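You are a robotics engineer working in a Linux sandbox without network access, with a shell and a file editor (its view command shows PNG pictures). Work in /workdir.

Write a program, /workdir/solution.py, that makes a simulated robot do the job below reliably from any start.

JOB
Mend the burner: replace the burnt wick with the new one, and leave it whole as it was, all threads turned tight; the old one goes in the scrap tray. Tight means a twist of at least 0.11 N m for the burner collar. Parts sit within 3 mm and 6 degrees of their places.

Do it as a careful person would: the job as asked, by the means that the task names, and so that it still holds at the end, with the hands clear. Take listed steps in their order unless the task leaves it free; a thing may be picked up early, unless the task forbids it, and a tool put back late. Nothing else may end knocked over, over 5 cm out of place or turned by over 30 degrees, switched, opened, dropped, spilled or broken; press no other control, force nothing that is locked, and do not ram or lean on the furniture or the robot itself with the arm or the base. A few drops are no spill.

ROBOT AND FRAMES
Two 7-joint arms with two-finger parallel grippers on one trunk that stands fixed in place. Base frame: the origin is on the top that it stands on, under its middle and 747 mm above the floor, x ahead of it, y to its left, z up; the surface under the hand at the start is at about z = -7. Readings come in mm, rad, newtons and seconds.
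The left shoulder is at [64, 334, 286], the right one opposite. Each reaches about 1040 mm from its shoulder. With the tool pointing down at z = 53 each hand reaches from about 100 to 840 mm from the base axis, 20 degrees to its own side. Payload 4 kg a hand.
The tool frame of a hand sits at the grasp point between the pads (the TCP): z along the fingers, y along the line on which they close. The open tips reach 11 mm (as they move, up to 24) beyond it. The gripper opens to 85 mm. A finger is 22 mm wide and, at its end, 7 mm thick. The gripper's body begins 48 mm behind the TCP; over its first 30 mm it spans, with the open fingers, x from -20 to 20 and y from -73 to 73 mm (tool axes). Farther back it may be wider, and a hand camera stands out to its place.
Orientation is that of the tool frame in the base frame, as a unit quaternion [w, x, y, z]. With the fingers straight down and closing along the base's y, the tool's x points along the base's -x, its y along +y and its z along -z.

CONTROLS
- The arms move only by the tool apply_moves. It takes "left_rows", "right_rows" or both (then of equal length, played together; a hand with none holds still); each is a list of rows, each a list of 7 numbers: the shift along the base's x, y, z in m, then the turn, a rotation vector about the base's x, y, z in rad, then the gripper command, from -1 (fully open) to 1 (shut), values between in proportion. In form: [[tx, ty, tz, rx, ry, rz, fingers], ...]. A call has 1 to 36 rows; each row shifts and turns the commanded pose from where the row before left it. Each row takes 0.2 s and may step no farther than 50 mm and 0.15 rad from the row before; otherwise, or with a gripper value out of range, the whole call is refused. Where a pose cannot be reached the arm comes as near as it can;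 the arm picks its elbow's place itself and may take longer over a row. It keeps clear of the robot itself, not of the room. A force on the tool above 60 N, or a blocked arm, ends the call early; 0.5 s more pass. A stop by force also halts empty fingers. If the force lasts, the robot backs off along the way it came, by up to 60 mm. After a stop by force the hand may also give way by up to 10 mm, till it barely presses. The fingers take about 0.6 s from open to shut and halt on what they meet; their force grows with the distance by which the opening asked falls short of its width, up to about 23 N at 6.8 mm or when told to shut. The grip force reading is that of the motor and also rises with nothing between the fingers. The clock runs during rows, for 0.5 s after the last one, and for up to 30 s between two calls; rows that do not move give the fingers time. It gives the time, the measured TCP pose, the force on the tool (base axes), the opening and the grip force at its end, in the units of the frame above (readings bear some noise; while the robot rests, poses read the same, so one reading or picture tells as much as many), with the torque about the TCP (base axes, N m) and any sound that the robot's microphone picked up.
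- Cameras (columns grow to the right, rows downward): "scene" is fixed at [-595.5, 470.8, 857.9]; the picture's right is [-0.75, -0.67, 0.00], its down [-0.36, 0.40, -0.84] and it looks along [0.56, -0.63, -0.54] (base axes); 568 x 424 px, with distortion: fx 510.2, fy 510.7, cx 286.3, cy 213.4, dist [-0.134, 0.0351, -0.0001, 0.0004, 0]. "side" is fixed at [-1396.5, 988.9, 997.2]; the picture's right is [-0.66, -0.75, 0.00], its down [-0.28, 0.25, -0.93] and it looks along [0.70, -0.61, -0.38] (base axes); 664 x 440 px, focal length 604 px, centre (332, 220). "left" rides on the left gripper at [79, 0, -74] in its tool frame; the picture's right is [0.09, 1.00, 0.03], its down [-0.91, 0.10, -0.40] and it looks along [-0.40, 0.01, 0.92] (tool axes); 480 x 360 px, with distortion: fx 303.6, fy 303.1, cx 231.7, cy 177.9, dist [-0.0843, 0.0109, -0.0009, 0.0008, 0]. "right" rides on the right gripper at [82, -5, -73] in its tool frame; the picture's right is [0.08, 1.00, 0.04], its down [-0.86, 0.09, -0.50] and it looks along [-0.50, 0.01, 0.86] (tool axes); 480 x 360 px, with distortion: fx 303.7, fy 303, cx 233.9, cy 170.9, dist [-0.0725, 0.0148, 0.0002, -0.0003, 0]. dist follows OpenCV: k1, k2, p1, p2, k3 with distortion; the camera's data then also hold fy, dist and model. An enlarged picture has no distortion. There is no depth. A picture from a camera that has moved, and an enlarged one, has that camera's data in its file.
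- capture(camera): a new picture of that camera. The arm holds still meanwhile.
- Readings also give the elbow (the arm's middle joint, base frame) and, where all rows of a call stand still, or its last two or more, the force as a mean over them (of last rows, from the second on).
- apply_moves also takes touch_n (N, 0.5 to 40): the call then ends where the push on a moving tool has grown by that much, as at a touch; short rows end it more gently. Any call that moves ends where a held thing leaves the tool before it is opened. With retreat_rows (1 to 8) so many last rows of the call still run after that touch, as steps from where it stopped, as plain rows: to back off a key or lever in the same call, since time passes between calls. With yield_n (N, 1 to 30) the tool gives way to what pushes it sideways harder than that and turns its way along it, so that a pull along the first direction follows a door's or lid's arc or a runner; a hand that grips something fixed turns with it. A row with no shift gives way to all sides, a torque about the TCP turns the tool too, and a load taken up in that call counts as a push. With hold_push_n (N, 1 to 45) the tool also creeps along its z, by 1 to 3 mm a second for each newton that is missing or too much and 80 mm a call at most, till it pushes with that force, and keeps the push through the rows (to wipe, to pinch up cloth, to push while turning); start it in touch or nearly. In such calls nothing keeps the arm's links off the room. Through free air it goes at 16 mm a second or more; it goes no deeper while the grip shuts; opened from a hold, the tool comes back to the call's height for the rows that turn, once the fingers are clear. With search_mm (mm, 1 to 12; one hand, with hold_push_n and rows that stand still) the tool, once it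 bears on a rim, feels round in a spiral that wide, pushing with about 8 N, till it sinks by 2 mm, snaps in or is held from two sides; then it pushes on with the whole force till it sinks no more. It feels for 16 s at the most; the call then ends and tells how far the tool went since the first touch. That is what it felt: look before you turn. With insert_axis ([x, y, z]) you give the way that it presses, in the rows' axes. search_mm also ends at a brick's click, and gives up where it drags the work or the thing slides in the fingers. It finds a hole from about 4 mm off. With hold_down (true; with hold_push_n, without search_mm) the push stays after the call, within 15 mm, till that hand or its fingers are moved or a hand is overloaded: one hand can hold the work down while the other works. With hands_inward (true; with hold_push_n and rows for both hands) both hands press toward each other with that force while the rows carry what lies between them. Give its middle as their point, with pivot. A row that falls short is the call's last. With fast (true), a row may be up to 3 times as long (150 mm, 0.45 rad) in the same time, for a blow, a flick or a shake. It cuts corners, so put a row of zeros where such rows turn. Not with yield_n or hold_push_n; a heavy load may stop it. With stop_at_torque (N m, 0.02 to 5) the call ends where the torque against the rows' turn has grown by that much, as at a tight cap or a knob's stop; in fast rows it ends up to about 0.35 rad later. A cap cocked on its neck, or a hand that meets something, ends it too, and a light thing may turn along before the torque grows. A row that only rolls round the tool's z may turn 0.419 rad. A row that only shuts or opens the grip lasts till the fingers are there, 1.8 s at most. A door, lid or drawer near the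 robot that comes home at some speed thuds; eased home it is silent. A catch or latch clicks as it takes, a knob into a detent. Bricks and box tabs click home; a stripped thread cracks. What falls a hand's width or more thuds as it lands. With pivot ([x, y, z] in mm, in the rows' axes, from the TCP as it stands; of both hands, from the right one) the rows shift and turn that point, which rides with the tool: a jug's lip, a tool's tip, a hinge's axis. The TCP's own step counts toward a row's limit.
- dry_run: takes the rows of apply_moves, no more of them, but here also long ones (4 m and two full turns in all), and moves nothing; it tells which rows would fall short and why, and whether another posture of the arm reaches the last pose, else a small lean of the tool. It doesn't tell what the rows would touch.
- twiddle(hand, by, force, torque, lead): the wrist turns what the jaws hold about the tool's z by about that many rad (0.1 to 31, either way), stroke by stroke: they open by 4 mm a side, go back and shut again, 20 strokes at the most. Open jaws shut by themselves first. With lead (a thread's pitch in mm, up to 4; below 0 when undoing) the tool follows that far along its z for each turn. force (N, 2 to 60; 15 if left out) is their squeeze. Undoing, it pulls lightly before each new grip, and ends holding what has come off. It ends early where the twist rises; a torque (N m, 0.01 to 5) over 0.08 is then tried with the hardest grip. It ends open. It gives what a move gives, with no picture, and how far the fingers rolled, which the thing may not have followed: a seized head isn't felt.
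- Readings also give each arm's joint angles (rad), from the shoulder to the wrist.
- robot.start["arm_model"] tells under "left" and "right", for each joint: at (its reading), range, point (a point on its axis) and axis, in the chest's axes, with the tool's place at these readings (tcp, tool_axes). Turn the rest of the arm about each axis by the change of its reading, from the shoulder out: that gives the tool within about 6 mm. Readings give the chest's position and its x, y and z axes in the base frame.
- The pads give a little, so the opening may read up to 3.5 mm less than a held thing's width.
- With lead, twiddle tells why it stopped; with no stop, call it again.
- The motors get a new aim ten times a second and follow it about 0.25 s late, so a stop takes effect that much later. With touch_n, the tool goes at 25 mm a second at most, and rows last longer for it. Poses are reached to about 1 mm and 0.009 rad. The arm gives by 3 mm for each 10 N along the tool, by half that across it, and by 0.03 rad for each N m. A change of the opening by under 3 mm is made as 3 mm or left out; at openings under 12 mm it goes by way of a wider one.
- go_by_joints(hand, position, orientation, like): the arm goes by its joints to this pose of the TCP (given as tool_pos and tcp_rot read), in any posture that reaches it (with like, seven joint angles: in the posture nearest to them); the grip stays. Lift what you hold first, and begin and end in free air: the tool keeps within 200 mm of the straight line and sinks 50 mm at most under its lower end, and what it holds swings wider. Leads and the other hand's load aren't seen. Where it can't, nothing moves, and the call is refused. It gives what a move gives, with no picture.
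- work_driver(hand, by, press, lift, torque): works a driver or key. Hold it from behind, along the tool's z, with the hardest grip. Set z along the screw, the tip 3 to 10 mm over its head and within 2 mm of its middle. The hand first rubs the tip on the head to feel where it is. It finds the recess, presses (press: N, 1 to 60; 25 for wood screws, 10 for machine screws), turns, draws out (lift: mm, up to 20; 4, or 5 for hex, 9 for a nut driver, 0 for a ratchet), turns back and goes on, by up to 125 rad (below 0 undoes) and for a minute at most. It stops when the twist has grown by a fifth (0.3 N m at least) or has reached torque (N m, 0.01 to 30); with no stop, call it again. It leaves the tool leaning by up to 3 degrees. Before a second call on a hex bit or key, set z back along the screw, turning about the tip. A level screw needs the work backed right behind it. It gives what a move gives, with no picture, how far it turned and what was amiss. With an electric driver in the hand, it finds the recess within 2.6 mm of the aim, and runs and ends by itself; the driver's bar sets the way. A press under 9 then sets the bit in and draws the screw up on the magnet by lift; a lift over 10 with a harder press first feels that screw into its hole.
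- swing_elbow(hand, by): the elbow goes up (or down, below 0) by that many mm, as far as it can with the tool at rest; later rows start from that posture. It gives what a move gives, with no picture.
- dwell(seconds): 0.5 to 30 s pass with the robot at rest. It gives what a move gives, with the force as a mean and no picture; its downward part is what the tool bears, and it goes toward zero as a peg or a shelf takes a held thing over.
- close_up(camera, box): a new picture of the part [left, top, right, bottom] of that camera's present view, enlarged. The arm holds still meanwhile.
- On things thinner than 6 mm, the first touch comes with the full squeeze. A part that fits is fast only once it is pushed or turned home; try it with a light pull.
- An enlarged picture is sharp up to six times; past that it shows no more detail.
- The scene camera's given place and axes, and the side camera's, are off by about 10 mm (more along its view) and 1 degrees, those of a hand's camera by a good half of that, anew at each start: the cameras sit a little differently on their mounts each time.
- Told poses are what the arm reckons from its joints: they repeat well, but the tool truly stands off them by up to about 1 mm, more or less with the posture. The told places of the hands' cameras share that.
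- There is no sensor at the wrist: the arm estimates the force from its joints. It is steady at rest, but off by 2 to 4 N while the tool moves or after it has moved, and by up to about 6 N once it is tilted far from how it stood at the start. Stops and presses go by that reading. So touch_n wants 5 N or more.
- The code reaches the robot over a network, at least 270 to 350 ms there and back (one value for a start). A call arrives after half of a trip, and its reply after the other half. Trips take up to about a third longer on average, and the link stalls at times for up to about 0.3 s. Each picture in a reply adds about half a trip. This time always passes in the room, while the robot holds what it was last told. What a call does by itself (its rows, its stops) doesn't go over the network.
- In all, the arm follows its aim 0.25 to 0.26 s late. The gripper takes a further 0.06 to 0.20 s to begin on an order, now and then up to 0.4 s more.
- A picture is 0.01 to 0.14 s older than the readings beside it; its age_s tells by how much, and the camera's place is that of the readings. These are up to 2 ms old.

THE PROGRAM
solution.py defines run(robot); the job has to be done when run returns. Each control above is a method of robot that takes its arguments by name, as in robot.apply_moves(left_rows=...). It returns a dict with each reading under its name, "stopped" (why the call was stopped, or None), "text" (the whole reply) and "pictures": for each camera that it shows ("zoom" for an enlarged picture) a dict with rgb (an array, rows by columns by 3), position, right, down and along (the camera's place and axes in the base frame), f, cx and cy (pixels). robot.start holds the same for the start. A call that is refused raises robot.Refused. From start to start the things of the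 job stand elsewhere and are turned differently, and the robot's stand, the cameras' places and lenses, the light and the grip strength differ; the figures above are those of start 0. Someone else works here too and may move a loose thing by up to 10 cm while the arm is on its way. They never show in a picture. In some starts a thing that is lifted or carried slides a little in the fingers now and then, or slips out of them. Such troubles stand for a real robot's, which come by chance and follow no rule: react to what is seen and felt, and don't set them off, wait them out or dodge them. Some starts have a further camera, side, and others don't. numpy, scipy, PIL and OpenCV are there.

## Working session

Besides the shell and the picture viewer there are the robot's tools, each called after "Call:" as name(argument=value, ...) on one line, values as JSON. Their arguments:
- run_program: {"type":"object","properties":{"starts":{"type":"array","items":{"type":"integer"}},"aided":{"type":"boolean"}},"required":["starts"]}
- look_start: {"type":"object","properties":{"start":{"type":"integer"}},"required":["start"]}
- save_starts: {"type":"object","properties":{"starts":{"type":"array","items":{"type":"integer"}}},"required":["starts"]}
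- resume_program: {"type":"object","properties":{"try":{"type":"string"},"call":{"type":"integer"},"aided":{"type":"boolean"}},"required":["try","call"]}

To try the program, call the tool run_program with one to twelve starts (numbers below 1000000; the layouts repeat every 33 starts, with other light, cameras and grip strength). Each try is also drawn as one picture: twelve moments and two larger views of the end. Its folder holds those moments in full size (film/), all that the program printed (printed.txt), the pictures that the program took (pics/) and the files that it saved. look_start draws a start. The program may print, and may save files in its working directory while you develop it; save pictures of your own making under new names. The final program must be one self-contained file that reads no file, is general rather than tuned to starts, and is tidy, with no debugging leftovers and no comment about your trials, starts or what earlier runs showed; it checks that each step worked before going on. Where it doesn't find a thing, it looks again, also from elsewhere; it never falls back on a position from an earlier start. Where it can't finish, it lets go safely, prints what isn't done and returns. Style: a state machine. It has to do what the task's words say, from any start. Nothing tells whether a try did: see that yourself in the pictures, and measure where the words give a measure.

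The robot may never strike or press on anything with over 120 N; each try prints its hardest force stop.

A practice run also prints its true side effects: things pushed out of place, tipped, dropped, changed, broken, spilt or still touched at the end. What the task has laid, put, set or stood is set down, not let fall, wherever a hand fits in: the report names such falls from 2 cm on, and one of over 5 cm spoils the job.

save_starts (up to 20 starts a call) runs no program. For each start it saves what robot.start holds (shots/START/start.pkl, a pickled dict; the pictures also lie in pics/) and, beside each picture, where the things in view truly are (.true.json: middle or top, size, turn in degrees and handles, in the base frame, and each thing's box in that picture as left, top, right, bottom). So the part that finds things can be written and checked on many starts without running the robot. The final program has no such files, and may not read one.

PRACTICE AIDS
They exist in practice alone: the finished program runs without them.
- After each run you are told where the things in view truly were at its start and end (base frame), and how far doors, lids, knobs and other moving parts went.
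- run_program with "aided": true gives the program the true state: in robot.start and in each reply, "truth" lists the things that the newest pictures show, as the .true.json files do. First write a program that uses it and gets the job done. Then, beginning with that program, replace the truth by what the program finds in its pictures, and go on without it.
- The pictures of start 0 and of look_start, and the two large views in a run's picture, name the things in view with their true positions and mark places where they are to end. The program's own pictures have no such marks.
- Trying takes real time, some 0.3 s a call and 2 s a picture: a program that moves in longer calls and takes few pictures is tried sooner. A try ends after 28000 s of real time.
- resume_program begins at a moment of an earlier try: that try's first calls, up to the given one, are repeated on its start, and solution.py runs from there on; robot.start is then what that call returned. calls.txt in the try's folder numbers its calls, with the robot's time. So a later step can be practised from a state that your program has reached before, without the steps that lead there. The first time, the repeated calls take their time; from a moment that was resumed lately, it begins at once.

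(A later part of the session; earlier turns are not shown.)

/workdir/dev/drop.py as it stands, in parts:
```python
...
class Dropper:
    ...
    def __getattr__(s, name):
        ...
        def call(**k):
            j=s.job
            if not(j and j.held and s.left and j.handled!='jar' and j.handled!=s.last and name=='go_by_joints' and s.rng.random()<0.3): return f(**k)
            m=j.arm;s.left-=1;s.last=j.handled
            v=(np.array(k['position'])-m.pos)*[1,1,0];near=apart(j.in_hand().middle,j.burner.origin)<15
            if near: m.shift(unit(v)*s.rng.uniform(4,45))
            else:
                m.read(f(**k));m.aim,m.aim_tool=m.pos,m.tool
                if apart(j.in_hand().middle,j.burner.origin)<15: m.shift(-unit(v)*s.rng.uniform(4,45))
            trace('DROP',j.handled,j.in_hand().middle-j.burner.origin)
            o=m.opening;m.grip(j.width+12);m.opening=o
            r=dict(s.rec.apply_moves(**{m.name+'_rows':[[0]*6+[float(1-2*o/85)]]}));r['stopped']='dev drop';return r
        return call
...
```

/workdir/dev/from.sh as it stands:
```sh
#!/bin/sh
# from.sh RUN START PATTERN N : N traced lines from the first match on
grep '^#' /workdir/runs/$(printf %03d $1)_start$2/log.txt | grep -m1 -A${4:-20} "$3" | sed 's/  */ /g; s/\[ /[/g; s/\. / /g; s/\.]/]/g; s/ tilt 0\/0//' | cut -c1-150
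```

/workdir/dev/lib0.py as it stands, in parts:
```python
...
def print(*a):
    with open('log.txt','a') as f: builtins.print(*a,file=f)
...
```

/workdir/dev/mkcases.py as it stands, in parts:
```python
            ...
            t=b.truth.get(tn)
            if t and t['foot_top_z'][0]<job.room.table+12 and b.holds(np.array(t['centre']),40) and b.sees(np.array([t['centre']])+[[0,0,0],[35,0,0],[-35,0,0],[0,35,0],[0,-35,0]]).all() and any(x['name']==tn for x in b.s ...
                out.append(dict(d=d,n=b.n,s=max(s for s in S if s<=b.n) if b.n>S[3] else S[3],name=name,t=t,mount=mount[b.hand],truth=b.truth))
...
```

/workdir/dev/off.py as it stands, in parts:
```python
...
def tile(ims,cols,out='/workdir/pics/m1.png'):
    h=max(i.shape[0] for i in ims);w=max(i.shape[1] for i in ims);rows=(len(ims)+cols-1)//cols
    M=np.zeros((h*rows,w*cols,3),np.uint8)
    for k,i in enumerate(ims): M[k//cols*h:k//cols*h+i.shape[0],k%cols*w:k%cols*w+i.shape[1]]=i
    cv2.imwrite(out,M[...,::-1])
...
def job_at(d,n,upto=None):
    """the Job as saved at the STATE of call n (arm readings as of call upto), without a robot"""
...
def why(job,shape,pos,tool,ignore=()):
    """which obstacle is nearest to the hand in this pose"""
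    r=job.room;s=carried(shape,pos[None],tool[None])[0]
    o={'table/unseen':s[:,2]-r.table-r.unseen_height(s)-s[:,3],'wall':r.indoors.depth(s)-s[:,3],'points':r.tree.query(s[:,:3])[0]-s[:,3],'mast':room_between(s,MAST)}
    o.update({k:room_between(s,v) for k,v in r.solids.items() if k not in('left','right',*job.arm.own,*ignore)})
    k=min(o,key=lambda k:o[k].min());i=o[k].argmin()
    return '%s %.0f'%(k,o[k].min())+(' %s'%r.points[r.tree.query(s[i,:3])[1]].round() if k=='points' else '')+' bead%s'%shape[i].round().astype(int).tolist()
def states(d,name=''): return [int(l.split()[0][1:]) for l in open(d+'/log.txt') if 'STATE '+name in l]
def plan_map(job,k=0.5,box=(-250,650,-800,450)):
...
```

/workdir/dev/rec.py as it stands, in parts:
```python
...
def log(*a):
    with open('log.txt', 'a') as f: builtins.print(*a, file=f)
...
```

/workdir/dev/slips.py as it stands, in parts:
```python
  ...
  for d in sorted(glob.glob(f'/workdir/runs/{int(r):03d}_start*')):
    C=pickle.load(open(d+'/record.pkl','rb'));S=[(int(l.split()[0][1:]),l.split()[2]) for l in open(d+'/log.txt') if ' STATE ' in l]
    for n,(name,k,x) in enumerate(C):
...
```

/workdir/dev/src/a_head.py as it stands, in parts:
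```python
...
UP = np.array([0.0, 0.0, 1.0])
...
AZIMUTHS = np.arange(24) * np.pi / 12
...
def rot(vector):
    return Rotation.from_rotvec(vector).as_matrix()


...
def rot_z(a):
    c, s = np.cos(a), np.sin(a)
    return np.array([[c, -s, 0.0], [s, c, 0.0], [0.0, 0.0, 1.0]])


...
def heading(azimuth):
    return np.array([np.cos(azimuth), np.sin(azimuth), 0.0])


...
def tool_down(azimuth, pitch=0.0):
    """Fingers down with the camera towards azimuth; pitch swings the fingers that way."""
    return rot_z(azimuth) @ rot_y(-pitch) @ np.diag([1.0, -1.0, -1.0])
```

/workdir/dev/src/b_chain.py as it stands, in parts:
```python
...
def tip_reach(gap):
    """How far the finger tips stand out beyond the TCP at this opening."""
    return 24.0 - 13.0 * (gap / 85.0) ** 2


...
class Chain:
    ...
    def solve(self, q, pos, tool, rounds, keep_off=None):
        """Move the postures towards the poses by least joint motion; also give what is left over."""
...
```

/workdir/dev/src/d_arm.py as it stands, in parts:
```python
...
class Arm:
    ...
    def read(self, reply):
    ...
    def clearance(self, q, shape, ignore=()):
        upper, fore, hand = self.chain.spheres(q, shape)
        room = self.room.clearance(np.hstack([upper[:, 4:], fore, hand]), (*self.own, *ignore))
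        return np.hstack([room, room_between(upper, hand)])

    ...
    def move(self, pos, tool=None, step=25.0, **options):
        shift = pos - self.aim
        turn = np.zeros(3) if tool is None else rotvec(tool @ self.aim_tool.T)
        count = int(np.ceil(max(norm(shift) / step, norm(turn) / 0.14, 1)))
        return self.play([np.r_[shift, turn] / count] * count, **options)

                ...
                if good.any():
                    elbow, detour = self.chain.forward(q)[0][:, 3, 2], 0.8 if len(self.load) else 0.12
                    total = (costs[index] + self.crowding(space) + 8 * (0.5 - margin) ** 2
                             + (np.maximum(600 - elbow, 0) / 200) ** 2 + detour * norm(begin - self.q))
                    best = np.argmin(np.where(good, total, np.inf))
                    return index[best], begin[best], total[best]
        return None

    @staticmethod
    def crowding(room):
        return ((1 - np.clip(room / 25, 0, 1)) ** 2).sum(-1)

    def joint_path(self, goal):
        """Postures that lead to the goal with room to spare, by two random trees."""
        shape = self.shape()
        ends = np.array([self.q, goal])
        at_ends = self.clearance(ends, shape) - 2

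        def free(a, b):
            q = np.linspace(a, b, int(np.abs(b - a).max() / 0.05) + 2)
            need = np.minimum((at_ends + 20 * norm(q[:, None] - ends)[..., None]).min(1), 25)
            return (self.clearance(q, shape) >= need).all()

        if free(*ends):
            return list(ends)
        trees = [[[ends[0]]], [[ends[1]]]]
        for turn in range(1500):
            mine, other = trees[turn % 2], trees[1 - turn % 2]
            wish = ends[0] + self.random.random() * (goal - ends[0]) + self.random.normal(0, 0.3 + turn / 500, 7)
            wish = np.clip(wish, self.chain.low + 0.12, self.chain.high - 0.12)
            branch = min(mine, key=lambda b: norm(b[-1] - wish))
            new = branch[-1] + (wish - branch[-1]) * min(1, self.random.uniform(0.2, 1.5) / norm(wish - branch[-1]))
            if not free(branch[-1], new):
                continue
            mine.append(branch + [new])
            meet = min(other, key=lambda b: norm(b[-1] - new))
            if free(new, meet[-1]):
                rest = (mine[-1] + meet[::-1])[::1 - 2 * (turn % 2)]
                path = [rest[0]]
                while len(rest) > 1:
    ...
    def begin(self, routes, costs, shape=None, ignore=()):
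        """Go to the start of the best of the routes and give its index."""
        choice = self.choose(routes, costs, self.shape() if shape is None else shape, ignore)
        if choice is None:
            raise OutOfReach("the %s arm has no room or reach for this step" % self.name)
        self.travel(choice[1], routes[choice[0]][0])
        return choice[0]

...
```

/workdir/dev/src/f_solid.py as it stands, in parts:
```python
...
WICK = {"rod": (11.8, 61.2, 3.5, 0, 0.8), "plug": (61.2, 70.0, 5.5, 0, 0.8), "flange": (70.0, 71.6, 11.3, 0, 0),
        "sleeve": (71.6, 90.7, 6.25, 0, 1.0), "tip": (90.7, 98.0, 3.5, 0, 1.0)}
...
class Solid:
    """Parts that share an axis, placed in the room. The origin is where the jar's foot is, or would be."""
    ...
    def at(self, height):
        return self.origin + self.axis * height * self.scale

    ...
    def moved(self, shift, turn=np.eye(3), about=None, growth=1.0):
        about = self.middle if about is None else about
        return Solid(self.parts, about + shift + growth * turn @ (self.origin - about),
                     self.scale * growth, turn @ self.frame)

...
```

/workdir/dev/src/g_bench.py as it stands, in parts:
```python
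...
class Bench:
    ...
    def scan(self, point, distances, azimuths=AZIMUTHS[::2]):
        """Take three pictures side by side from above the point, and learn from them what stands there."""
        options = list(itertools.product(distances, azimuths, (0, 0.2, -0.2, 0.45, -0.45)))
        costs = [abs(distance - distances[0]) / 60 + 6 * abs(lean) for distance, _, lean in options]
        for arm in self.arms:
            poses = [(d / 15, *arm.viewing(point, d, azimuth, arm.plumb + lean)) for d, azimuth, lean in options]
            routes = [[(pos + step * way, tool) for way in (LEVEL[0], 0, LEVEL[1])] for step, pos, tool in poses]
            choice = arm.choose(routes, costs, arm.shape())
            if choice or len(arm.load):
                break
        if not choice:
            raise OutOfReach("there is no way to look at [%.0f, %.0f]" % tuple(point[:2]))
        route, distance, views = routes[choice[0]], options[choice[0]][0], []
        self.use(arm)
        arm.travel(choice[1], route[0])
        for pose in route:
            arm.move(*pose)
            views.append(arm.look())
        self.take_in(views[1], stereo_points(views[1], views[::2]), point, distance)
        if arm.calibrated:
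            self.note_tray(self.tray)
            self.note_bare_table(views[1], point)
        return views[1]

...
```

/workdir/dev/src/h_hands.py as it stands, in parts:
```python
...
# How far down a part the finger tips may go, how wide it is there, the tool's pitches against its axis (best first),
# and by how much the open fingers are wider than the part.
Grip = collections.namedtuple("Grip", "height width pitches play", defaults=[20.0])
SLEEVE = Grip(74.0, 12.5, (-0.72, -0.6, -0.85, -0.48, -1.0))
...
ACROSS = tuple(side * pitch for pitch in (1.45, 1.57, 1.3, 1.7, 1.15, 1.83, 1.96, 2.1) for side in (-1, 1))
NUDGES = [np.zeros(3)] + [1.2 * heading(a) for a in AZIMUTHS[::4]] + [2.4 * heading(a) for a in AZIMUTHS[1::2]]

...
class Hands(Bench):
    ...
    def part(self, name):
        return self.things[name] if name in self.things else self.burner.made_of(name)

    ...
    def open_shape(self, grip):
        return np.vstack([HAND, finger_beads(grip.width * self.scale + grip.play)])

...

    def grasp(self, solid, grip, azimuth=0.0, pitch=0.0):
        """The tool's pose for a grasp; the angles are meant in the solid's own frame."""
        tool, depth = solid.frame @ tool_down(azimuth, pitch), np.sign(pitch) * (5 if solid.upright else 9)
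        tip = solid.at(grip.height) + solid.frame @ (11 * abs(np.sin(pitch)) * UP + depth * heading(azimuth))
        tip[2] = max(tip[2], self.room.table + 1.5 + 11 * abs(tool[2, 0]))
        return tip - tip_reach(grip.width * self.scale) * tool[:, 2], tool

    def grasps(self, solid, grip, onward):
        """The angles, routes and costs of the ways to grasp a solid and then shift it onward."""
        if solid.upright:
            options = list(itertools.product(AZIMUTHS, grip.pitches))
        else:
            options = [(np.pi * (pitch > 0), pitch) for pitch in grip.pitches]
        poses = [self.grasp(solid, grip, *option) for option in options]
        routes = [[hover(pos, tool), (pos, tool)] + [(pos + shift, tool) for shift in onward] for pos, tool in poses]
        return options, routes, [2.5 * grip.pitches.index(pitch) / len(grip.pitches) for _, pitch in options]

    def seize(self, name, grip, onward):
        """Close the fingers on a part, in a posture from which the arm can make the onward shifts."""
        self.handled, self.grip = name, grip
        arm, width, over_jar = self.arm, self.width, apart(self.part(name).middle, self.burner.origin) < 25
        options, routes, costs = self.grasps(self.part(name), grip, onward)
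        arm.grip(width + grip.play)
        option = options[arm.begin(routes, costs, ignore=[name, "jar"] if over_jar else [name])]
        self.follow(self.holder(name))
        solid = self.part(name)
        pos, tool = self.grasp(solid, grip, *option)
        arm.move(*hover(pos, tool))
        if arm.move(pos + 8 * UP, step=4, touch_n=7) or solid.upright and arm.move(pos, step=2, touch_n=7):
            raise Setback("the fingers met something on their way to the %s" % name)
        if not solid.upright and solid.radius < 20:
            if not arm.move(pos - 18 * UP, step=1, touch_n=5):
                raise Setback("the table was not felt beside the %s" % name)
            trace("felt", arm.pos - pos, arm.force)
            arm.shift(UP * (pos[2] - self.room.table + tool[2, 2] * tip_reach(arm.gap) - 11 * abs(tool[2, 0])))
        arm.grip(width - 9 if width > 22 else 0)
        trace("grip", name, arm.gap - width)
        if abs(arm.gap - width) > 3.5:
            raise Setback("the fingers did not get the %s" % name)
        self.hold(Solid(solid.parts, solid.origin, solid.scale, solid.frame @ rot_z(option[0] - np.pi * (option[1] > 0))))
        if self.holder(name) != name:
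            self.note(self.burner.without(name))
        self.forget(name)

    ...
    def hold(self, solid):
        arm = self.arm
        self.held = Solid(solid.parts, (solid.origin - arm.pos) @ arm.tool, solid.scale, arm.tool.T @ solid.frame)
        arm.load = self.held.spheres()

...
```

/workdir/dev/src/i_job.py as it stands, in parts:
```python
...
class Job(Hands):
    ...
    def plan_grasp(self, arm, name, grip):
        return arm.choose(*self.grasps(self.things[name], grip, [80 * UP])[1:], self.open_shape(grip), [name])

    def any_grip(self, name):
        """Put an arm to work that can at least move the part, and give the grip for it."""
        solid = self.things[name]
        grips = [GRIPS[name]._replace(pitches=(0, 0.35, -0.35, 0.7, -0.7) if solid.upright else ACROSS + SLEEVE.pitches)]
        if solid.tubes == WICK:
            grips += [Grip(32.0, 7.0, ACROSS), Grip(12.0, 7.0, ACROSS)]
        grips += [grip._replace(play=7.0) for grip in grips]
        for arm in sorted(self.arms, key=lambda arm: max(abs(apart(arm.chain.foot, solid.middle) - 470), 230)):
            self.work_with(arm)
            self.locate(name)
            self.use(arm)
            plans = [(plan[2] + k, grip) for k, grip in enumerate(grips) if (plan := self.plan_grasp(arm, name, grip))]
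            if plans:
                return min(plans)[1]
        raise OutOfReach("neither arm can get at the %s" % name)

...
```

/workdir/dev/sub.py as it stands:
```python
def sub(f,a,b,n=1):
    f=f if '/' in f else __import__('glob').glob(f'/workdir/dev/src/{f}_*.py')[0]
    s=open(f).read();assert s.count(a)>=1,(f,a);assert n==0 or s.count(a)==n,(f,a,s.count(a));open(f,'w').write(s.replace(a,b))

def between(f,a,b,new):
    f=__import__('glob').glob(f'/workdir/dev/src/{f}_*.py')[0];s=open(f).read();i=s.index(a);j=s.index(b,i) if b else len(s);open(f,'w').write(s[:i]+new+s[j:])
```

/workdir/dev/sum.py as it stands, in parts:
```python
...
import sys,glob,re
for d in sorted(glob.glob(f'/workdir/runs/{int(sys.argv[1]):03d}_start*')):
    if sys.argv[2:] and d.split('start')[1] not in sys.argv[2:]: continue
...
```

Call:
run_program(starts=[28,29,30,32,15,11,20,2,9,25], aided=true)

```text
start 28: the program ran to its end; ended at 1878 s after 860 calls; force stops 0; side effects: none; picture: runs/036_start28/film.png
truly, at the start (base frame, mm): burner jar middle [266.0, -135.0, 33.0], turned -127.0 degrees; new wick middle [98.0, -90.0, 8.0], turned 93.0 degrees; wind guard middle [266.0, -135.0, 71.0], turned -127.0 degrees; snuffer cap middle [266.0, -135.0, 92.0], turned -127.0 degrees; scrap tray top [251.0, 37.0, 4.0], turned -83.0 degrees; leaflet middle [456.0, -237.0, 129.0], turned -97.0 degrees; wick stand middle [243.0, -383.0, 19.0], turned -35.0 degrees; scrap tray middle [251.0, 37.0, 12.0], turned -83.0 degrees; mould carton middle [652.0, 234.0, 60.0], turned -10.0 degrees
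truly, at the end (base frame, mm): burner jar middle [265.0, -136.0, 33.0], turned -127.0 degrees; wind guard middle [265.0, -136.0, 71.0], turned -112.0 degrees; snuffer cap middle [265.0, -136.0, 92.0], turned -143.0 degrees; burner collar middle [265.0, -136.0, 64.0], turned 23.0 degrees; burnt wick middle [251.0, 51.0, 12.0], turned 167.0 degrees; scrap tray top [251.0, 37.0, 4.0], turned -83.0 degrees
The burner is mended and the burnt wick lies in the scrap tray.

start 29: the program ran to its end; ended at 1956 s after 958 calls; force stops 0; side effects: none; picture: runs/036_start29/film.png
truly, at the start (base frame, mm): burner jar middle [119.0, -190.0, 31.0], turned -46.0 degrees; new wick middle [243.0, -168.0, 5.0], turned -100.0 degrees; wind guard middle [119.0, -190.0, 70.0], turned -46.0 degrees; snuffer cap middle [119.0, -190.0, 92.0], turned -46.0 degrees; burnt wick middle [119.0, -190.0, 50.0], turned -46.0 degrees; scrap tray top [227.0, 0.0, 0.0], turned 66.0 degrees; leaflet middle [509.0, -159.0, 125.0], turned -87.0 degrees; scrap tray middle [227.0, 0.0, 9.0], turned 66.0 degrees
truly, at the end (base frame, mm): burner jar middle [102.0, -207.0, 31.0], turned -39.0 degrees; wind guard middle [102.0, -207.0, 70.0], turned -29.0 degrees; snuffer cap middle [102.0, -207.0, 92.0], turned -46.0 degrees; burner collar middle [102.0, -207.0, 63.0], turned 167.0 degrees; burnt wick middle [238.0, 9.0, 9.0], turned 148.0 degrees; scrap tray top [228.0, 0.0, 0.0], turned 66.0 degrees
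The burner is mended and the burnt wick lies in the scrap tray.

start 30: the program ran to its end; ended at 2292 s after 1031 calls; force stops 0; side effects: none; picture: runs/036_start30/film.png
truly, at the start (base frame, mm): burner jar middle [247.0, 8.0, 33.0], turned -122.0 degrees; new wick middle [152.0, -77.0, 8.0], turned 34.0 degrees; wind guard middle [247.0, 8.0, 71.0], turned -122.0 degrees; snuffer cap middle [247.0, 8.0, 92.0], turned -122.0 degrees; burner collar middle [247.0, 8.0, 64.0], turned -122.0 degrees; scrap tray top [182.0, 177.0, 3.0], turned -78.0 degrees; leaflet middle [481.0, -49.0, 130.0], turned -89.0 degrees; wick stand middle [269.0, -196.0, 19.0], turned -69.0 degrees; scrap tray middle [182.0, 177.0, 12.0], turned -78.0 degrees; rubber pad middle [253.0, 408.0, 14.0], turned -78.0 degrees; wooden block middle [253.0, 408.0, 5.0], turned -78.0 degrees; mould carton middle [468.0, 498.0, 33.0], turned -60.0 degrees; thumb nut middle [252.0, 485.0, 24.0], turned -92.0 degrees
truly, at the end (base frame, mm): burner jar middle [239.0, 10.0, 33.0], turned -58.0 degrees; new wick middle [239.0, 10.0, 52.0], turned -153.0 degrees; wind guard middle [317.0, 76.0, 20.0], turned -137.0 degrees; snuffer cap middle [316.0, -62.0, 21.0], turned -137.0 degrees; burner collar middle [175.0, -69.0, 6.0], turned 133.0 degrees; burnt wick middle [181.0, 190.0, 12.0], turned 15.0 degrees; scrap tray top [182.0, 177.0, 3.0], turned -78.0 degrees
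Not done: put collar on, and all that follows (it had to be done over too often).

start 32: the program ran to its end; ended at 4039 s after 1856 calls; force stops 0; side effects: none; picture: runs/036_start32/film.png
truly, at the start (base frame, mm): burner jar middle [272.0, -563.0, 27.0], turned 5.0 degrees; new wick middle [192.0, -676.0, 2.0], turned -43.0 degrees; wind guard middle [272.0, -563.0, 66.0], turned 5.0 degrees; snuffer cap middle [272.0, -563.0, 87.0], turned 5.0 degrees; burner collar middle [272.0, -563.0, 59.0], turned 5.0 degrees; scrap tray top [304.0, -413.0, -2.0], turned 169.0 degrees; mould carton middle [622.0, 8.0, 31.0], turned -132.0 degrees; wick stand middle [358.0, -634.0, 14.0], turned -127.0 degrees; rubber pad middle [459.0, -45.0, 9.0], turned -41.0 degrees; thumb nut middle [395.0, 52.0, 18.0], turned -80.0 degrees; thumb nut middle [387.0, 98.0, 18.0], turned -80.0 degrees; leaflet middle [543.0, -399.0, 127.0], turned -75.0 degrees; pin block middle [384.0, 113.0, 2.0], turned -80.0 degrees; guide pin middle [373.0, 175.0, 17.0], turned -80.0 degrees; scrap tray middle [304.0, -413.0, 6.0], turned 169.0 degrees; leaflet middle [566.0, 369.0, 127.0], turned -79.0 degrees
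truly, at the end (base frame, mm): burner jar middle [271.0, -564.0, 27.0], turned 31.0 degrees; new wick middle [434.0, -536.0, 2.0], turned 5.0 degrees; wind guard middle [252.0, -652.0, 15.0], turned 5.0 degrees; snuffer cap middle [185.0, -612.0, 16.0], turned -9.0 degrees; burner collar middle [479.0, -619.0, 1.0], turned -113.0 degrees; burnt wick middle [283.0, -554.0, 92.0], turned 27.0 degrees; scrap tray top [304.0, -413.0, -2.0], turned 169.0 degrees
Not done: scrap old wick, and all that follows (the old wick is nowhere to be seen).

start 15: the program ran to its end; ended at 1430 s after 658 calls; force stops 0; side effects: none; picture: runs/036_start15/film.png
truly, at the start (base frame, mm): burner jar middle [91.0, -219.0, 25.0], turned -124.0 degrees; new wick middle [157.0, -275.0, 1.0], turned 60.0 degrees; wind guard middle [91.0, -219.0, 63.0], turned -124.0 degrees; snuffer cap middle [91.0, -219.0, 84.0], turned -124.0 degrees; burner collar middle [91.0, -219.0, 56.0], turned -124.0 degrees; scrap tray top [229.0, -83.0, -4.0], turned -112.0 degrees; leaflet middle [432.0, -215.0, 129.0], turned -88.0 degrees; rubber pad middle [409.0, 90.0, 7.0], turned -93.0 degrees; thumb nut middle [422.0, 176.0, 16.0], turned -104.0 degrees; mould carton middle [644.0, 125.0, 29.0], turned -109.0 degrees; thumb nut middle [434.0, 223.0, 16.0], turned -104.0 degrees; scrap tray middle [229.0, -83.0, 5.0], turned -112.0 degrees
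truly, at the end (base frame, mm): burner jar middle [141.0, -220.0, 25.0], turned -124.0 degrees; new wick middle [102.0, -264.0, 1.0], turned 96.0 degrees; wind guard middle [141.0, -221.0, 63.0], turned -124.0 degrees; snuffer cap middle [141.0, -220.0, 84.0], turned -124.0 degrees; burner collar middle [141.0, -220.0, 56.0], turned -124.0 degrees; scrap tray top [229.0, -83.0, -4.0], turned -112.0 degrees
Not done: lay new wick ready, and all that follows (neither arm can get at the new wick).

start 11: the program ran to its end; ended at 3552 s after 1932 calls; force stops 0; side effects: none; picture: runs/036_start11/film.png
truly, at the start (base frame, mm): burner jar middle [214.0, -378.0, 29.0], turned 5.0 degrees; new wick middle [345.0, -276.0, 5.0], turned -125.0 degrees; wind guard middle [214.0, -378.0, 65.0], turned 5.0 degrees; snuffer cap middle [214.0, -378.0, 85.0], turned 5.0 degrees; burner collar middle [214.0, -378.0, 58.0], turned 5.0 degrees; scrap tray top [262.0, -136.0, 1.0], turned -67.0 degrees; wick stand middle [251.0, -572.0, 16.0], turned -129.0 degrees; leaflet middle [513.0, -178.0, 125.0], turned -79.0 degrees; rubber pad middle [325.0, 105.0, 12.0], turned -78.0 degrees; mould carton middle [544.0, 201.0, 30.0], turned -83.0 degrees; wooden block middle [325.0, 105.0, 3.0], turned -78.0 degrees; thumb nut middle [357.0, 190.0, 20.0], turned -50.0 degrees; scrap tray middle [262.0, -136.0, 9.0], turned -67.0 degrees; thumb nut middle [328.0, 226.0, 20.0], turned -50.0 degrees
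truly, at the end (base frame, mm): burner jar middle [235.0, -348.0, 29.0], turned -104.0 degrees; new wick middle [236.0, -348.0, 47.0], turned 16.0 degrees; wind guard middle [308.0, -272.0, 17.0], turned -10.0 degrees; snuffer cap middle [308.0, -272.0, 40.0], turned -58.0 degrees; burner collar middle [156.0, -216.0, 4.0], turned 86.0 degrees; burnt wick middle [253.0, -149.0, 9.0], turned -121.0 degrees; scrap tray top [262.0, -136.0, 1.0], turned -67.0 degrees
Not done: put collar on, and all that follows (the collar would not go into its place).

start 20: the program ran to its end; ended at 4165 s after 1767 calls; force stops 0; side effects: none; picture: runs/036_start20/film.png
truly, at the start (base frame, mm): burner jar middle [281.0, -193.0, 29.0], turned -67.0 degrees; new wick middle [194.0, -63.0, 2.0], turned -76.0 degrees; wind guard middle [281.0, -193.0, 69.0], turned -67.0 degrees; snuffer cap middle [281.0, -193.0, 92.0], turned -67.0 degrees; burner collar middle [281.0, -193.0, 62.0], turned -67.0 degrees; scrap tray top [276.0, 76.0, -2.0], turned -104.0 degrees; leaflet middle [488.0, -113.0, 121.0], turned -74.0 degrees; scrap tray middle [276.0, 76.0, 7.0], turned -104.0 degrees
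truly, at the end (base frame, mm): burner jar middle [279.0, -197.0, 29.0], turned -59.0 degrees; new wick middle [194.0, -63.0, 2.0], turned -76.0 degrees; wind guard middle [309.0, -136.0, 19.0], turned -32.0 degrees; snuffer cap middle [183.0, -216.0, 16.0], turned -67.0 degrees; burner collar middle [228.0, -277.0, 1.0], turned -105.0 degrees; burnt wick middle [309.0, 58.0, 16.0], turned 105.0 degrees; scrap tray top [276.0, 76.0, -2.0], turned -104.0 degrees
Not done: scrap old wick, and all that follows (the old wick is nowhere to be seen).

start 2: the program ran to its end; ended at 1486 s after 786 calls; force stops 0; side effects: none; picture: runs/036_start2/film.png
truly, at the start (base frame, mm): burner jar middle [563.0, -587.0, 27.0], turned -58.0 degrees; new wick middle [455.0, -500.0, 2.0], turned -172.0 degrees; wind guard middle [563.0, -587.0, 66.0], turned -58.0 degrees; snuffer cap middle [563.0, -587.0, 87.0], turned -58.0 degrees; burner collar middle [563.0, -587.0, 59.0], turned -58.0 degrees; burnt wick middle [563.0, -587.0, 47.0], turned -58.0 degrees; scrap tray top [411.0, -346.0, -2.0], turned -46.0 degrees; thumb nut middle [357.0, -23.0, 19.0], turned -34.0 degrees; rubber pad middle [416.0, -105.0, 10.0], turned -28.0 degrees; wick stand middle [617.0, -710.0, 14.0], turned -106.0 degrees; wooden block middle [416.0, -105.0, 0.0], turned -28.0 degrees; mould carton middle [518.0, 96.0, 28.0], turned -56.0 degrees; thumb nut middle [315.0, 5.0, 19.0], turned -34.0 degrees; guide pin middle [280.0, 29.0, 19.0], turned -34.0 degrees; pin block middle [302.0, 14.0, 2.0], turned -34.0 degrees; scrap tray middle [411.0, -346.0, 7.0], turned -46.0 degrees
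truly, at the end (base frame, mm): burner jar middle [566.0, -589.0, 27.0], turned -50.0 degrees; new wick middle [567.0, -588.0, 47.0], turned 71.0 degrees; wind guard middle [514.0, -673.0, 15.0], turned -73.0 degrees; snuffer cap middle [463.0, -578.0, 16.0], turned -55.0 degrees; burner collar middle [567.0, -513.0, 10.0], turned 30.0 degrees; burnt wick middle [401.0, -336.0, 7.0], turned -135.0 degrees; scrap tray top [411.0, -346.0, -2.0], turned -46.0 degrees
Not done: put collar on, and all that follows (the right arm has no room or reach for this step).

start 9: the program ran to its end; ended at 959 s after 409 calls; force stops 0; side effects: none; picture: runs/036_start9/film.png
truly, at the start (base frame, mm): burner jar middle [259.0, -298.0, 29.0], turned -63.0 degrees; new wick middle [144.0, -392.0, 5.0], turned 122.0 degrees; wind guard middle [259.0, -298.0, 67.0], turned -63.0 degrees; snuffer cap middle [259.0, -298.0, 88.0], turned -63.0 degrees; burner collar middle [259.0, -298.0, 60.0], turned -63.0 degrees; scrap tray top [266.0, -14.0, 0.0], turned -96.0 degrees; leaflet middle [500.0, -148.0, 133.0], turned -96.0 degrees; wick stand middle [286.0, -485.0, 16.0], turned -55.0 degrees; mould carton middle [607.0, 215.0, 29.0], turned -92.0 degrees; rubber pad middle [370.0, 178.0, 11.0], turned -86.0 degrees; scrap tray middle [266.0, -14.0, 9.0], turned -96.0 degrees; thumb nut middle [360.0, 247.0, 20.0], turned -86.0 degrees; thumb nut middle [357.0, 297.0, 20.0], turned -86.0 degrees
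truly, at the end (base frame, mm): burner jar middle [259.0, -298.0, 29.0], turned -63.0 degrees; new wick middle [144.0, -392.0, 5.0], turned 122.0 degrees; wind guard middle [259.0, -298.0, 67.0], turned -63.0 degrees; snuffer cap middle [259.0, -298.0, 88.0], turned -63.0 degrees; burner collar middle [259.0, -298.0, 60.0], turned -63.0 degrees; scrap tray top [266.0, -14.0, 0.0], turned -96.0 degrees
Not done: lay new wick ready, and all that follows (neither arm can get at the new wick).

start 25: the program ran to its end; ended at 4112 s after 1703 calls; force stops 0; side effects: lamp wick burnt was dropped, not set down; picture: runs/036_start25/film.png
truly, at the start (base frame, mm): burner jar middle [257.0, -24.0, 25.0], turned -48.0 degrees; new wick middle [262.0, -184.0, -1.0], turned -34.0 degrees; wind guard middle [257.0, -24.0, 64.0], turned -48.0 degrees; snuffer cap middle [257.0, -24.0, 86.0], turned -48.0 degrees; burner collar middle [257.0, -24.0, 57.0], turned -48.0 degrees; burnt wick middle [257.0, -24.0, 44.0], turned -48.0 degrees; scrap tray top [227.0, 110.0, -6.0], turned -87.0 degrees; leaflet middle [493.0, 24.0, 128.0], turned -98.0 degrees; wick stand middle [269.0, -345.0, 11.0], turned 147.0 degrees; mould carton middle [552.0, 344.0, 24.0], turned -117.0 degrees; rubber pad middle [320.0, 326.0, 5.0], turned -82.0 degrees; wooden block middle [320.0, 326.0, -4.0], turned -82.0 degrees; scrap tray middle [227.0, 110.0, 3.0], turned -87.0 degrees; thumb nut middle [357.0, 432.0, 13.0], turned -64.0 degrees; thumb nut middle [338.0, 472.0, 13.0], turned -64.0 degrees; pin block middle [332.0, 484.0, -2.0], turned -64.0 degrees
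truly, at the end (base frame, mm): burner jar middle [259.0, -22.0, 25.0], turned -143.0 degrees; new wick middle [162.0, -100.0, -1.0], turned -60.0 degrees; wind guard middle [226.0, -155.0, 12.0], turned -48.0 degrees; snuffer cap middle [290.0, -116.0, 13.0], turned -48.0 degrees; burnt wick middle [196.0, 50.0, 14.0], turned -13.0 degrees; scrap tray top [224.0, 114.0, -6.0], turned -86.0 degrees
Not done: scrap old wick, and all that follows (the old wick is nowhere to be seen).
```

```bash
cd /workdir; cat > dev/drops.py <<'E'
"""drops.py RUN: each induced drop, where the part came to rest, and the setbacks that followed"""
import glob,pickle,sys,numpy as np,itertools
TN={'old wick':'burnt wick','new wick':'new wick','collar':'burner collar','guard':'wind guard','cap':'snuffer cap'}
for d in sorted(glob.glob(f'/workdir/runs/{int(sys.argv[1]):03d}_start*')):
    if sys.argv[2:] and d.split('start')[1] not in sys.argv[2:]: continue
    C=pickle.load(open(d+'/record.pkl','rb'));out=[]
    def nxt(n,name): return next((t for c in C[n:] if isinstance(c[2],dict) and c[2].get('pictures') for t in c[2].get('truth') or [] if t['name']==name),None)
    for l in open(d+'/log.txt'):
        w=l.split()
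        if w[1:2]==['DROP']:
            n=int(w[0][1:]);name=l.split('DROP ')[1].split(' [')[0];t,j=nxt(n+3,TN[name]),nxt(n+3,'burner jar')
            out.append('\n  #%d %s -> %s tilt %s:'%(n,name,t and j and np.subtract(t['centre'],j['centre'][:2]+j['foot_top_z'][:1]).astype(int).tolist(),t and t['tilt']))
        elif w[1:2]==['SETBACK'] and 'dev drop' not in l: out.append(' '.join(x for x in w[3:] if x!='the')[:30]+';')
    print(d[18:],*[k+('' if (c:=len(list(g)))==1 else 'x%d'%c) for k,g in itertools.groupby(out)])
E
python dev/drops.py 36
```

```text
start11 
  #176 cap -> [-2, -2, 97] tilt 105: 
  #627 collar -> [164, -56, 107] tilt 180: 
  #695 old wick -> [30, 194, 12] tilt 82: collar would not go into its p;x2 collar does not sit in its pla; collar would not go into its p;x4
start15 
  #160 new wick -> [-14, -44, 9] tilt 82: neither arm can get at new wic;x6
start2 
  #272 collar -> [62, 49, 16] tilt 90: 
  #334 old wick -> [-115, 113, 8] tilt 82: 
  #445 new wick -> [-70, -37, 8] tilt 82: collar would not go into its p; right arm has no room or reach;x6
start20 
  #217 guard -> [30, 60, 25] tilt 90: 
  #383 old wick -> [30, 255, 22] tilt 112: old wick is nowhere to be seen;x6
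start25 
  #253 collar -> None tilt None: 
  #308 old wick -> None tilt None: old wick is nowhere to be seen;x6
start28 
  #241 old wick -> [78, -54, 8] tilt 82: 
  #328 new wick -> [-240, 63, 8] tilt 82: 
  #445 collar -> [332, 378, 16] tilt 90: collar is not where it was;
start29 
  #174 guard -> [0, 0, 74] tilt 0: 
  #380 new wick -> [276, 131, 9] tilt 82: left arm has no room to turn c; guard is not where it was;
start30 
  #258 collar -> [131, 48, 16] tilt 47: 
  #352 new wick -> [71, 529, 9] tilt 82: collar is not where it was;x2 collar does not sit in fingers;x3
start32 
  #164 new wick -> [-73, -112, 8] tilt 82: 
  #330 collar -> [208, -55, 7] tilt 0: 
  #393 old wick -> [12, 10, 98] tilt 0: old wick is nowhere to be seen;x6
start9 neither arm can get at new wic;x7
```

```bash
cd /workdir && dev/from.sh 36 9 "STATE choose" 3; cat > dev/o1.py <<'E'
exec(open('/workdir/dev/off.py').read())
ims=[]
for d in ('runs/036_start9','runs/036_start15'):
  job=job_at(d,states(d)[-3]);solid=job.things['new wick'];print(solid.middle,solid.axis)
  ims.append(plan_map(job,1.2,(-80,330,-560,-100)))
  for grip in [SLEEVE._replace(pitches=(-1.45,-1.15,-1.8,-2.1,-.72)),Grip(12.,7.,(-1.45,-1.15,-1.8,-2.1),7)]:
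    options,routes,costs=job.grasps(solid,grip,[80*UP]);shape=job.open_shape(grip)
    for o,r in zip(options,routes):
        pos,tool=r[1];o2=[]
        for arm in job.arms:
          q=arm.random.uniform(arm.chain.low,arm.chain.high,(200,7))*[1,.5,.7,1,.7,1,1]
          q,miss=arm.chain.solve(q,pos,tool,30,keep_off=.12);ok=miss<1e-3
          o2.append(arm.name[0]+(' %.0f'%arm.clearance(q[ok],shape,['left','right','new wick']).min(1).max() if ok.any() else ' -'))
        print(grip.height,o[1],why(job,shape,*r[1],['new wick'])[:60],*o2)
tile(ims,2)
E
python dev/o1.py; grep -A30 "STATE lay_new" runs/033_start9/log.txt | grep -v "see jar" | head -8 | cut -c1-100
```

```text
#112 STATE choose_arm left t 227.5 cpu 68
#112 arms [(np.float64(-0.2), 'left')]
#112 STATE lay_new_wick_ready left t 227.5 cpu 84
#120 see new wick 1 [144 -392 5] 0.52 err [-0 -0.2 -0.3] tilt 82/82 d25
[ 143.47 -392.5     4.74] [0.84 0.53 0.13]
74.0 -1.45 right column -12 bead[62, 28, -160, 25] r - l -19
74.0 -1.15 jar 2 bead[-48, 0, -100, 27] r - l 2
74.0 -1.8 right column -13 bead[0, 47, -72, 19] r - l -
74.0 -2.1 right column -24 bead[0, 47, -72, 19] r - l -
74.0 -0.72 jar -30 bead[-48, 0, -115, 27] r -30 l -30
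12.0 -1.45 right column -20 bead[0, 44, -72, 19] r - l -
12.0 -1.15 right column -10 bead[62, 28, -160, 25] r - l -10
12.0 -1.8 right column -15 bead[0, 44, -72, 19] r - l -
12.0 -2.1 wall -16 bead[0, 0, -280, 42] r - l -
[ 101.73 -264.37    0.44] [0.99 0.03 0.13]
74.0 -1.45 right column -44 bead[62, -28, -160, 25] r - l -44
74.0 -1.15 jar -31 bead[0, 34, -33, 19] r - l -31
74.0 -1.8 right column -34 bead[0, 0, -175, 42] r - l -37
74.0 -2.1 right column -53 bead[0, -47, -72, 19] r - l -53
74.0 -0.72 jar -21 bead[0, 28, -18, 13] r -20 l -21
12.0 -1.45 right column -44 bead[0, -44, -72, 19] r - l -44
12.0 -1.15 right column -42 bead[62, -28, -160, 25] r - l -42
12.0 -1.8 right column -44 bead[0, -44, -72, 19] r - l -44
12.0 -2.1 right column -30 bead[0, -25, -31, 19] r - l -30
```

View /workdir/pics/m1.png

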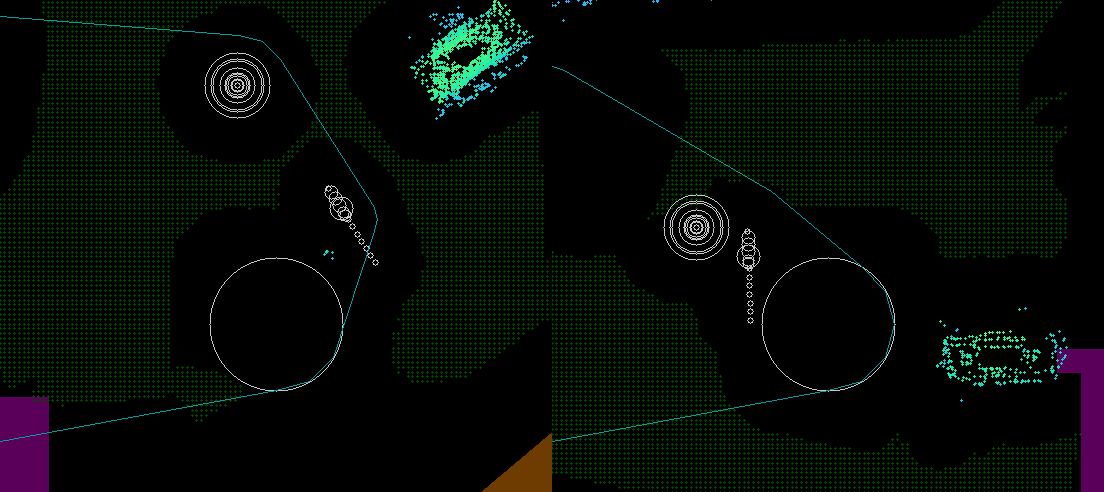

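```bash
cd /workdir/dev && python - <<'E'
from sub import *
sub('h','''# and by how much the open fingers are wider than the part.
Grip = collections.namedtuple("Grip", "height width pitches play", defaults=[20.0])''','''# by how much the open fingers are wider than the part, and how the tool may be rolled and skewed if the part lies.
Grip = collections.namedtuple("Grip", "height width pitches play slants", defaults=[20.0, ((0, 0),)])''')
sub('h','NUDGES =','SLANTS = tuple(itertools.product((0, -0.15, 0.15, -0.3, 0.3), (0, -0.3, 0.3, -0.6, 0.6)))\nNUDGES =')
between('h','    def grasp(self','        poses = [self.grasp(solid','''    @staticmethod
    def skewed(solid, grip, skew):
        """The solid as it lies once the closing fingers have turned it their way."""
        return solid.moved(0, rot_z(skew), solid.at(grip.height + 11))

    def overhang(self, grip, tool):
        """How far the open finger tips' lowest corner lies under their middle."""
        return np.abs(tool[2, :2]) @ [11, (grip.width * self.scale + grip.play) / 2 + 7]

    def grasp(self, solid, grip, azimuth=0.0, pitch=0.0, skew=0.0):
        """The tool's pose for a grasp; azimuth and pitch are meant in the solid's own frame."""
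        solid = self.skewed(solid, grip, skew)
        tool, depth = solid.frame @ tool_down(azimuth, pitch), np.sign(pitch) * (5 if solid.upright else 9)
        tip = solid.at(grip.height) + solid.frame @ (11 * abs(np.sin(pitch)) * UP + depth * heading(azimuth))
        tip[2] = max(tip[2], self.room.table + 1.5 + self.overhang(grip, tool))
        return tip - tip_reach(grip.width * self.scale) * tool[:, 2], tool

    def grasps(self, solid, grip, onward):
        """The angles, routes and costs of the ways to grasp a solid and then shift it onward."""
        if solid.upright:
            options = list(itertools.product(AZIMUTHS, grip.pitches, [0]))
        else:
            options = [(np.pi * (pitch > 0) + roll, pitch, skew) for pitch in grip.pitches for roll, skew in grip.slants]
''')
between('h','        return options, routes, [2.5','    def seize','''        costs = [2.5 * grip.pitches.index(pitch) / len(grip.pitches) + 3 * abs(skew) + 8 * abs(tool[2, 1])
                 for (_, pitch, skew), (_, tool) in zip(options, poses)]
        return options, routes, costs

''')
sub('h','''tip_reach(arm.gap) - 11 * abs(tool[2, 0])))''','''tip_reach(arm.gap) - self.overhang(grip, tool)))''')
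sub('h','''        self.hold(Solid(solid.parts, solid.origin, solid.scale, solid.frame @ rot_z(option[0] - np.pi * (option[1] > 0))))
''','''        solid = self.skewed(solid, grip, skew)
        self.hold(solid.moved(0, rot(solid.axis * (azimuth - np.pi * (pitch > 0)))))
''')
sub('h','''        option = options[arm.begin(''','''        azimuth, pitch, skew = options[arm.begin(''')
sub('h','''        pos, tool = self.grasp(solid, grip, *option)
        arm.move(*hover''','''        pos, tool = self.grasp(solid, grip, azimuth, pitch, skew)
        arm.move(*hover''')
sub('i','''        grips += [grip._replace(play=7.0) for grip in grips]
''','''        grips += [grip._replace(play=7.0) for grip in grips]
        if solid.tubes == WICK:
            grips.insert(1, Grip(79.0, 12.5, (*ACROSS[:2], *ACROSS[8:12], -0.85, -0.6), 20.0, SLANTS))
''')
E
cd ..; cat > dev/o1.py <<'E'
exec(open('/workdir/dev/off.py').read())
for d,s in (('runs/036_start9',-3),('runs/036_start15',-3),('runs/036_start15',4),('runs/033_start19',4),('runs/033_start12',4),('runs/034_start0',-1)):
  job=job_at(d,states(d)[s]);solid=job.things['new wick']
  for arm in job.arms:
    out=[];t=time.time()
    for grip in [SLEEVE._replace(pitches=ACROSS+SLEEVE.pitches),Grip(79.0, 12.5, (*ACROSS[:2], *ACROSS[8:12], -0.85, -0.6), 20.0, SLANTS)]:
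        p=job.plan_grasp(arm,'new wick',grip)
        if p:
            o=job.grasps(solid,grip,[])[0][p[0]];pos,tool=job.grasp(solid,grip,*o)
            out+=[np.array(o),'cost %.1f'%p[2],'sleeve in tool',((job.skewed(solid,grip,o[2]).at(86)-pos)@tool).round(1)]
        else: out.append(None)
    print(d[-8:],arm.name,*out,'%.0fs'%(time.time()-t))
E
python dev/o1.py
```

```text
6_start9 right None [ 0.3  -0.85 -0.3 ] cost 7.4 sleeve in tool [ 2.1 -2.8 25.9] 1s
6_start9 left None [ 3.14  1.15 -0.3 ] cost 7.0 sleeve in tool [-6.7 -0.  17.4] 1s
_start15 right None None 0s
_start15 left None None 0s
_start15 left [3.14 1.3  0.  ] cost 4.8 sleeve in tool [-1.7  0.  14.9] [-0.15 -1.15  0.  ] cost 4.7 sleeve in tool [ 5.8  0.5 20.5] 1s
_start15 right [ 0.   -0.72  0.  ] cost 5.5 sleeve in tool [ 0.4  0.  19. ] [ 0.   -0.85  0.  ] cost 6.0 sleeve in tool [ 5.2  0.  21.2] 1s
_start19 left [ 0.   -1.96  0.  ] cost 7.8 sleeve in tool [-3.3  0.  18.7] [ 0.3  -1.83  0.6 ] cost 8.7 sleeve in tool [ 4.1 -2.1 20.5] 0s
_start19 right None None 0s
_start12 right None None 0s
_start12 left None None 0s
4_start0 left None [ 0.15 -0.6   0.3 ] cost 10.3 sleeve in tool [ 0.7 -1.3 23.7] 1s
4_start0 right [3.14 1.7  0.  ] cost 6.4 sleeve in tool [ 2.2 -0.  15. ] [-0.15 -1.83  0.  ] cost 6.5 sleeve in tool [ 2.8  0.6 17.8] 0s
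```

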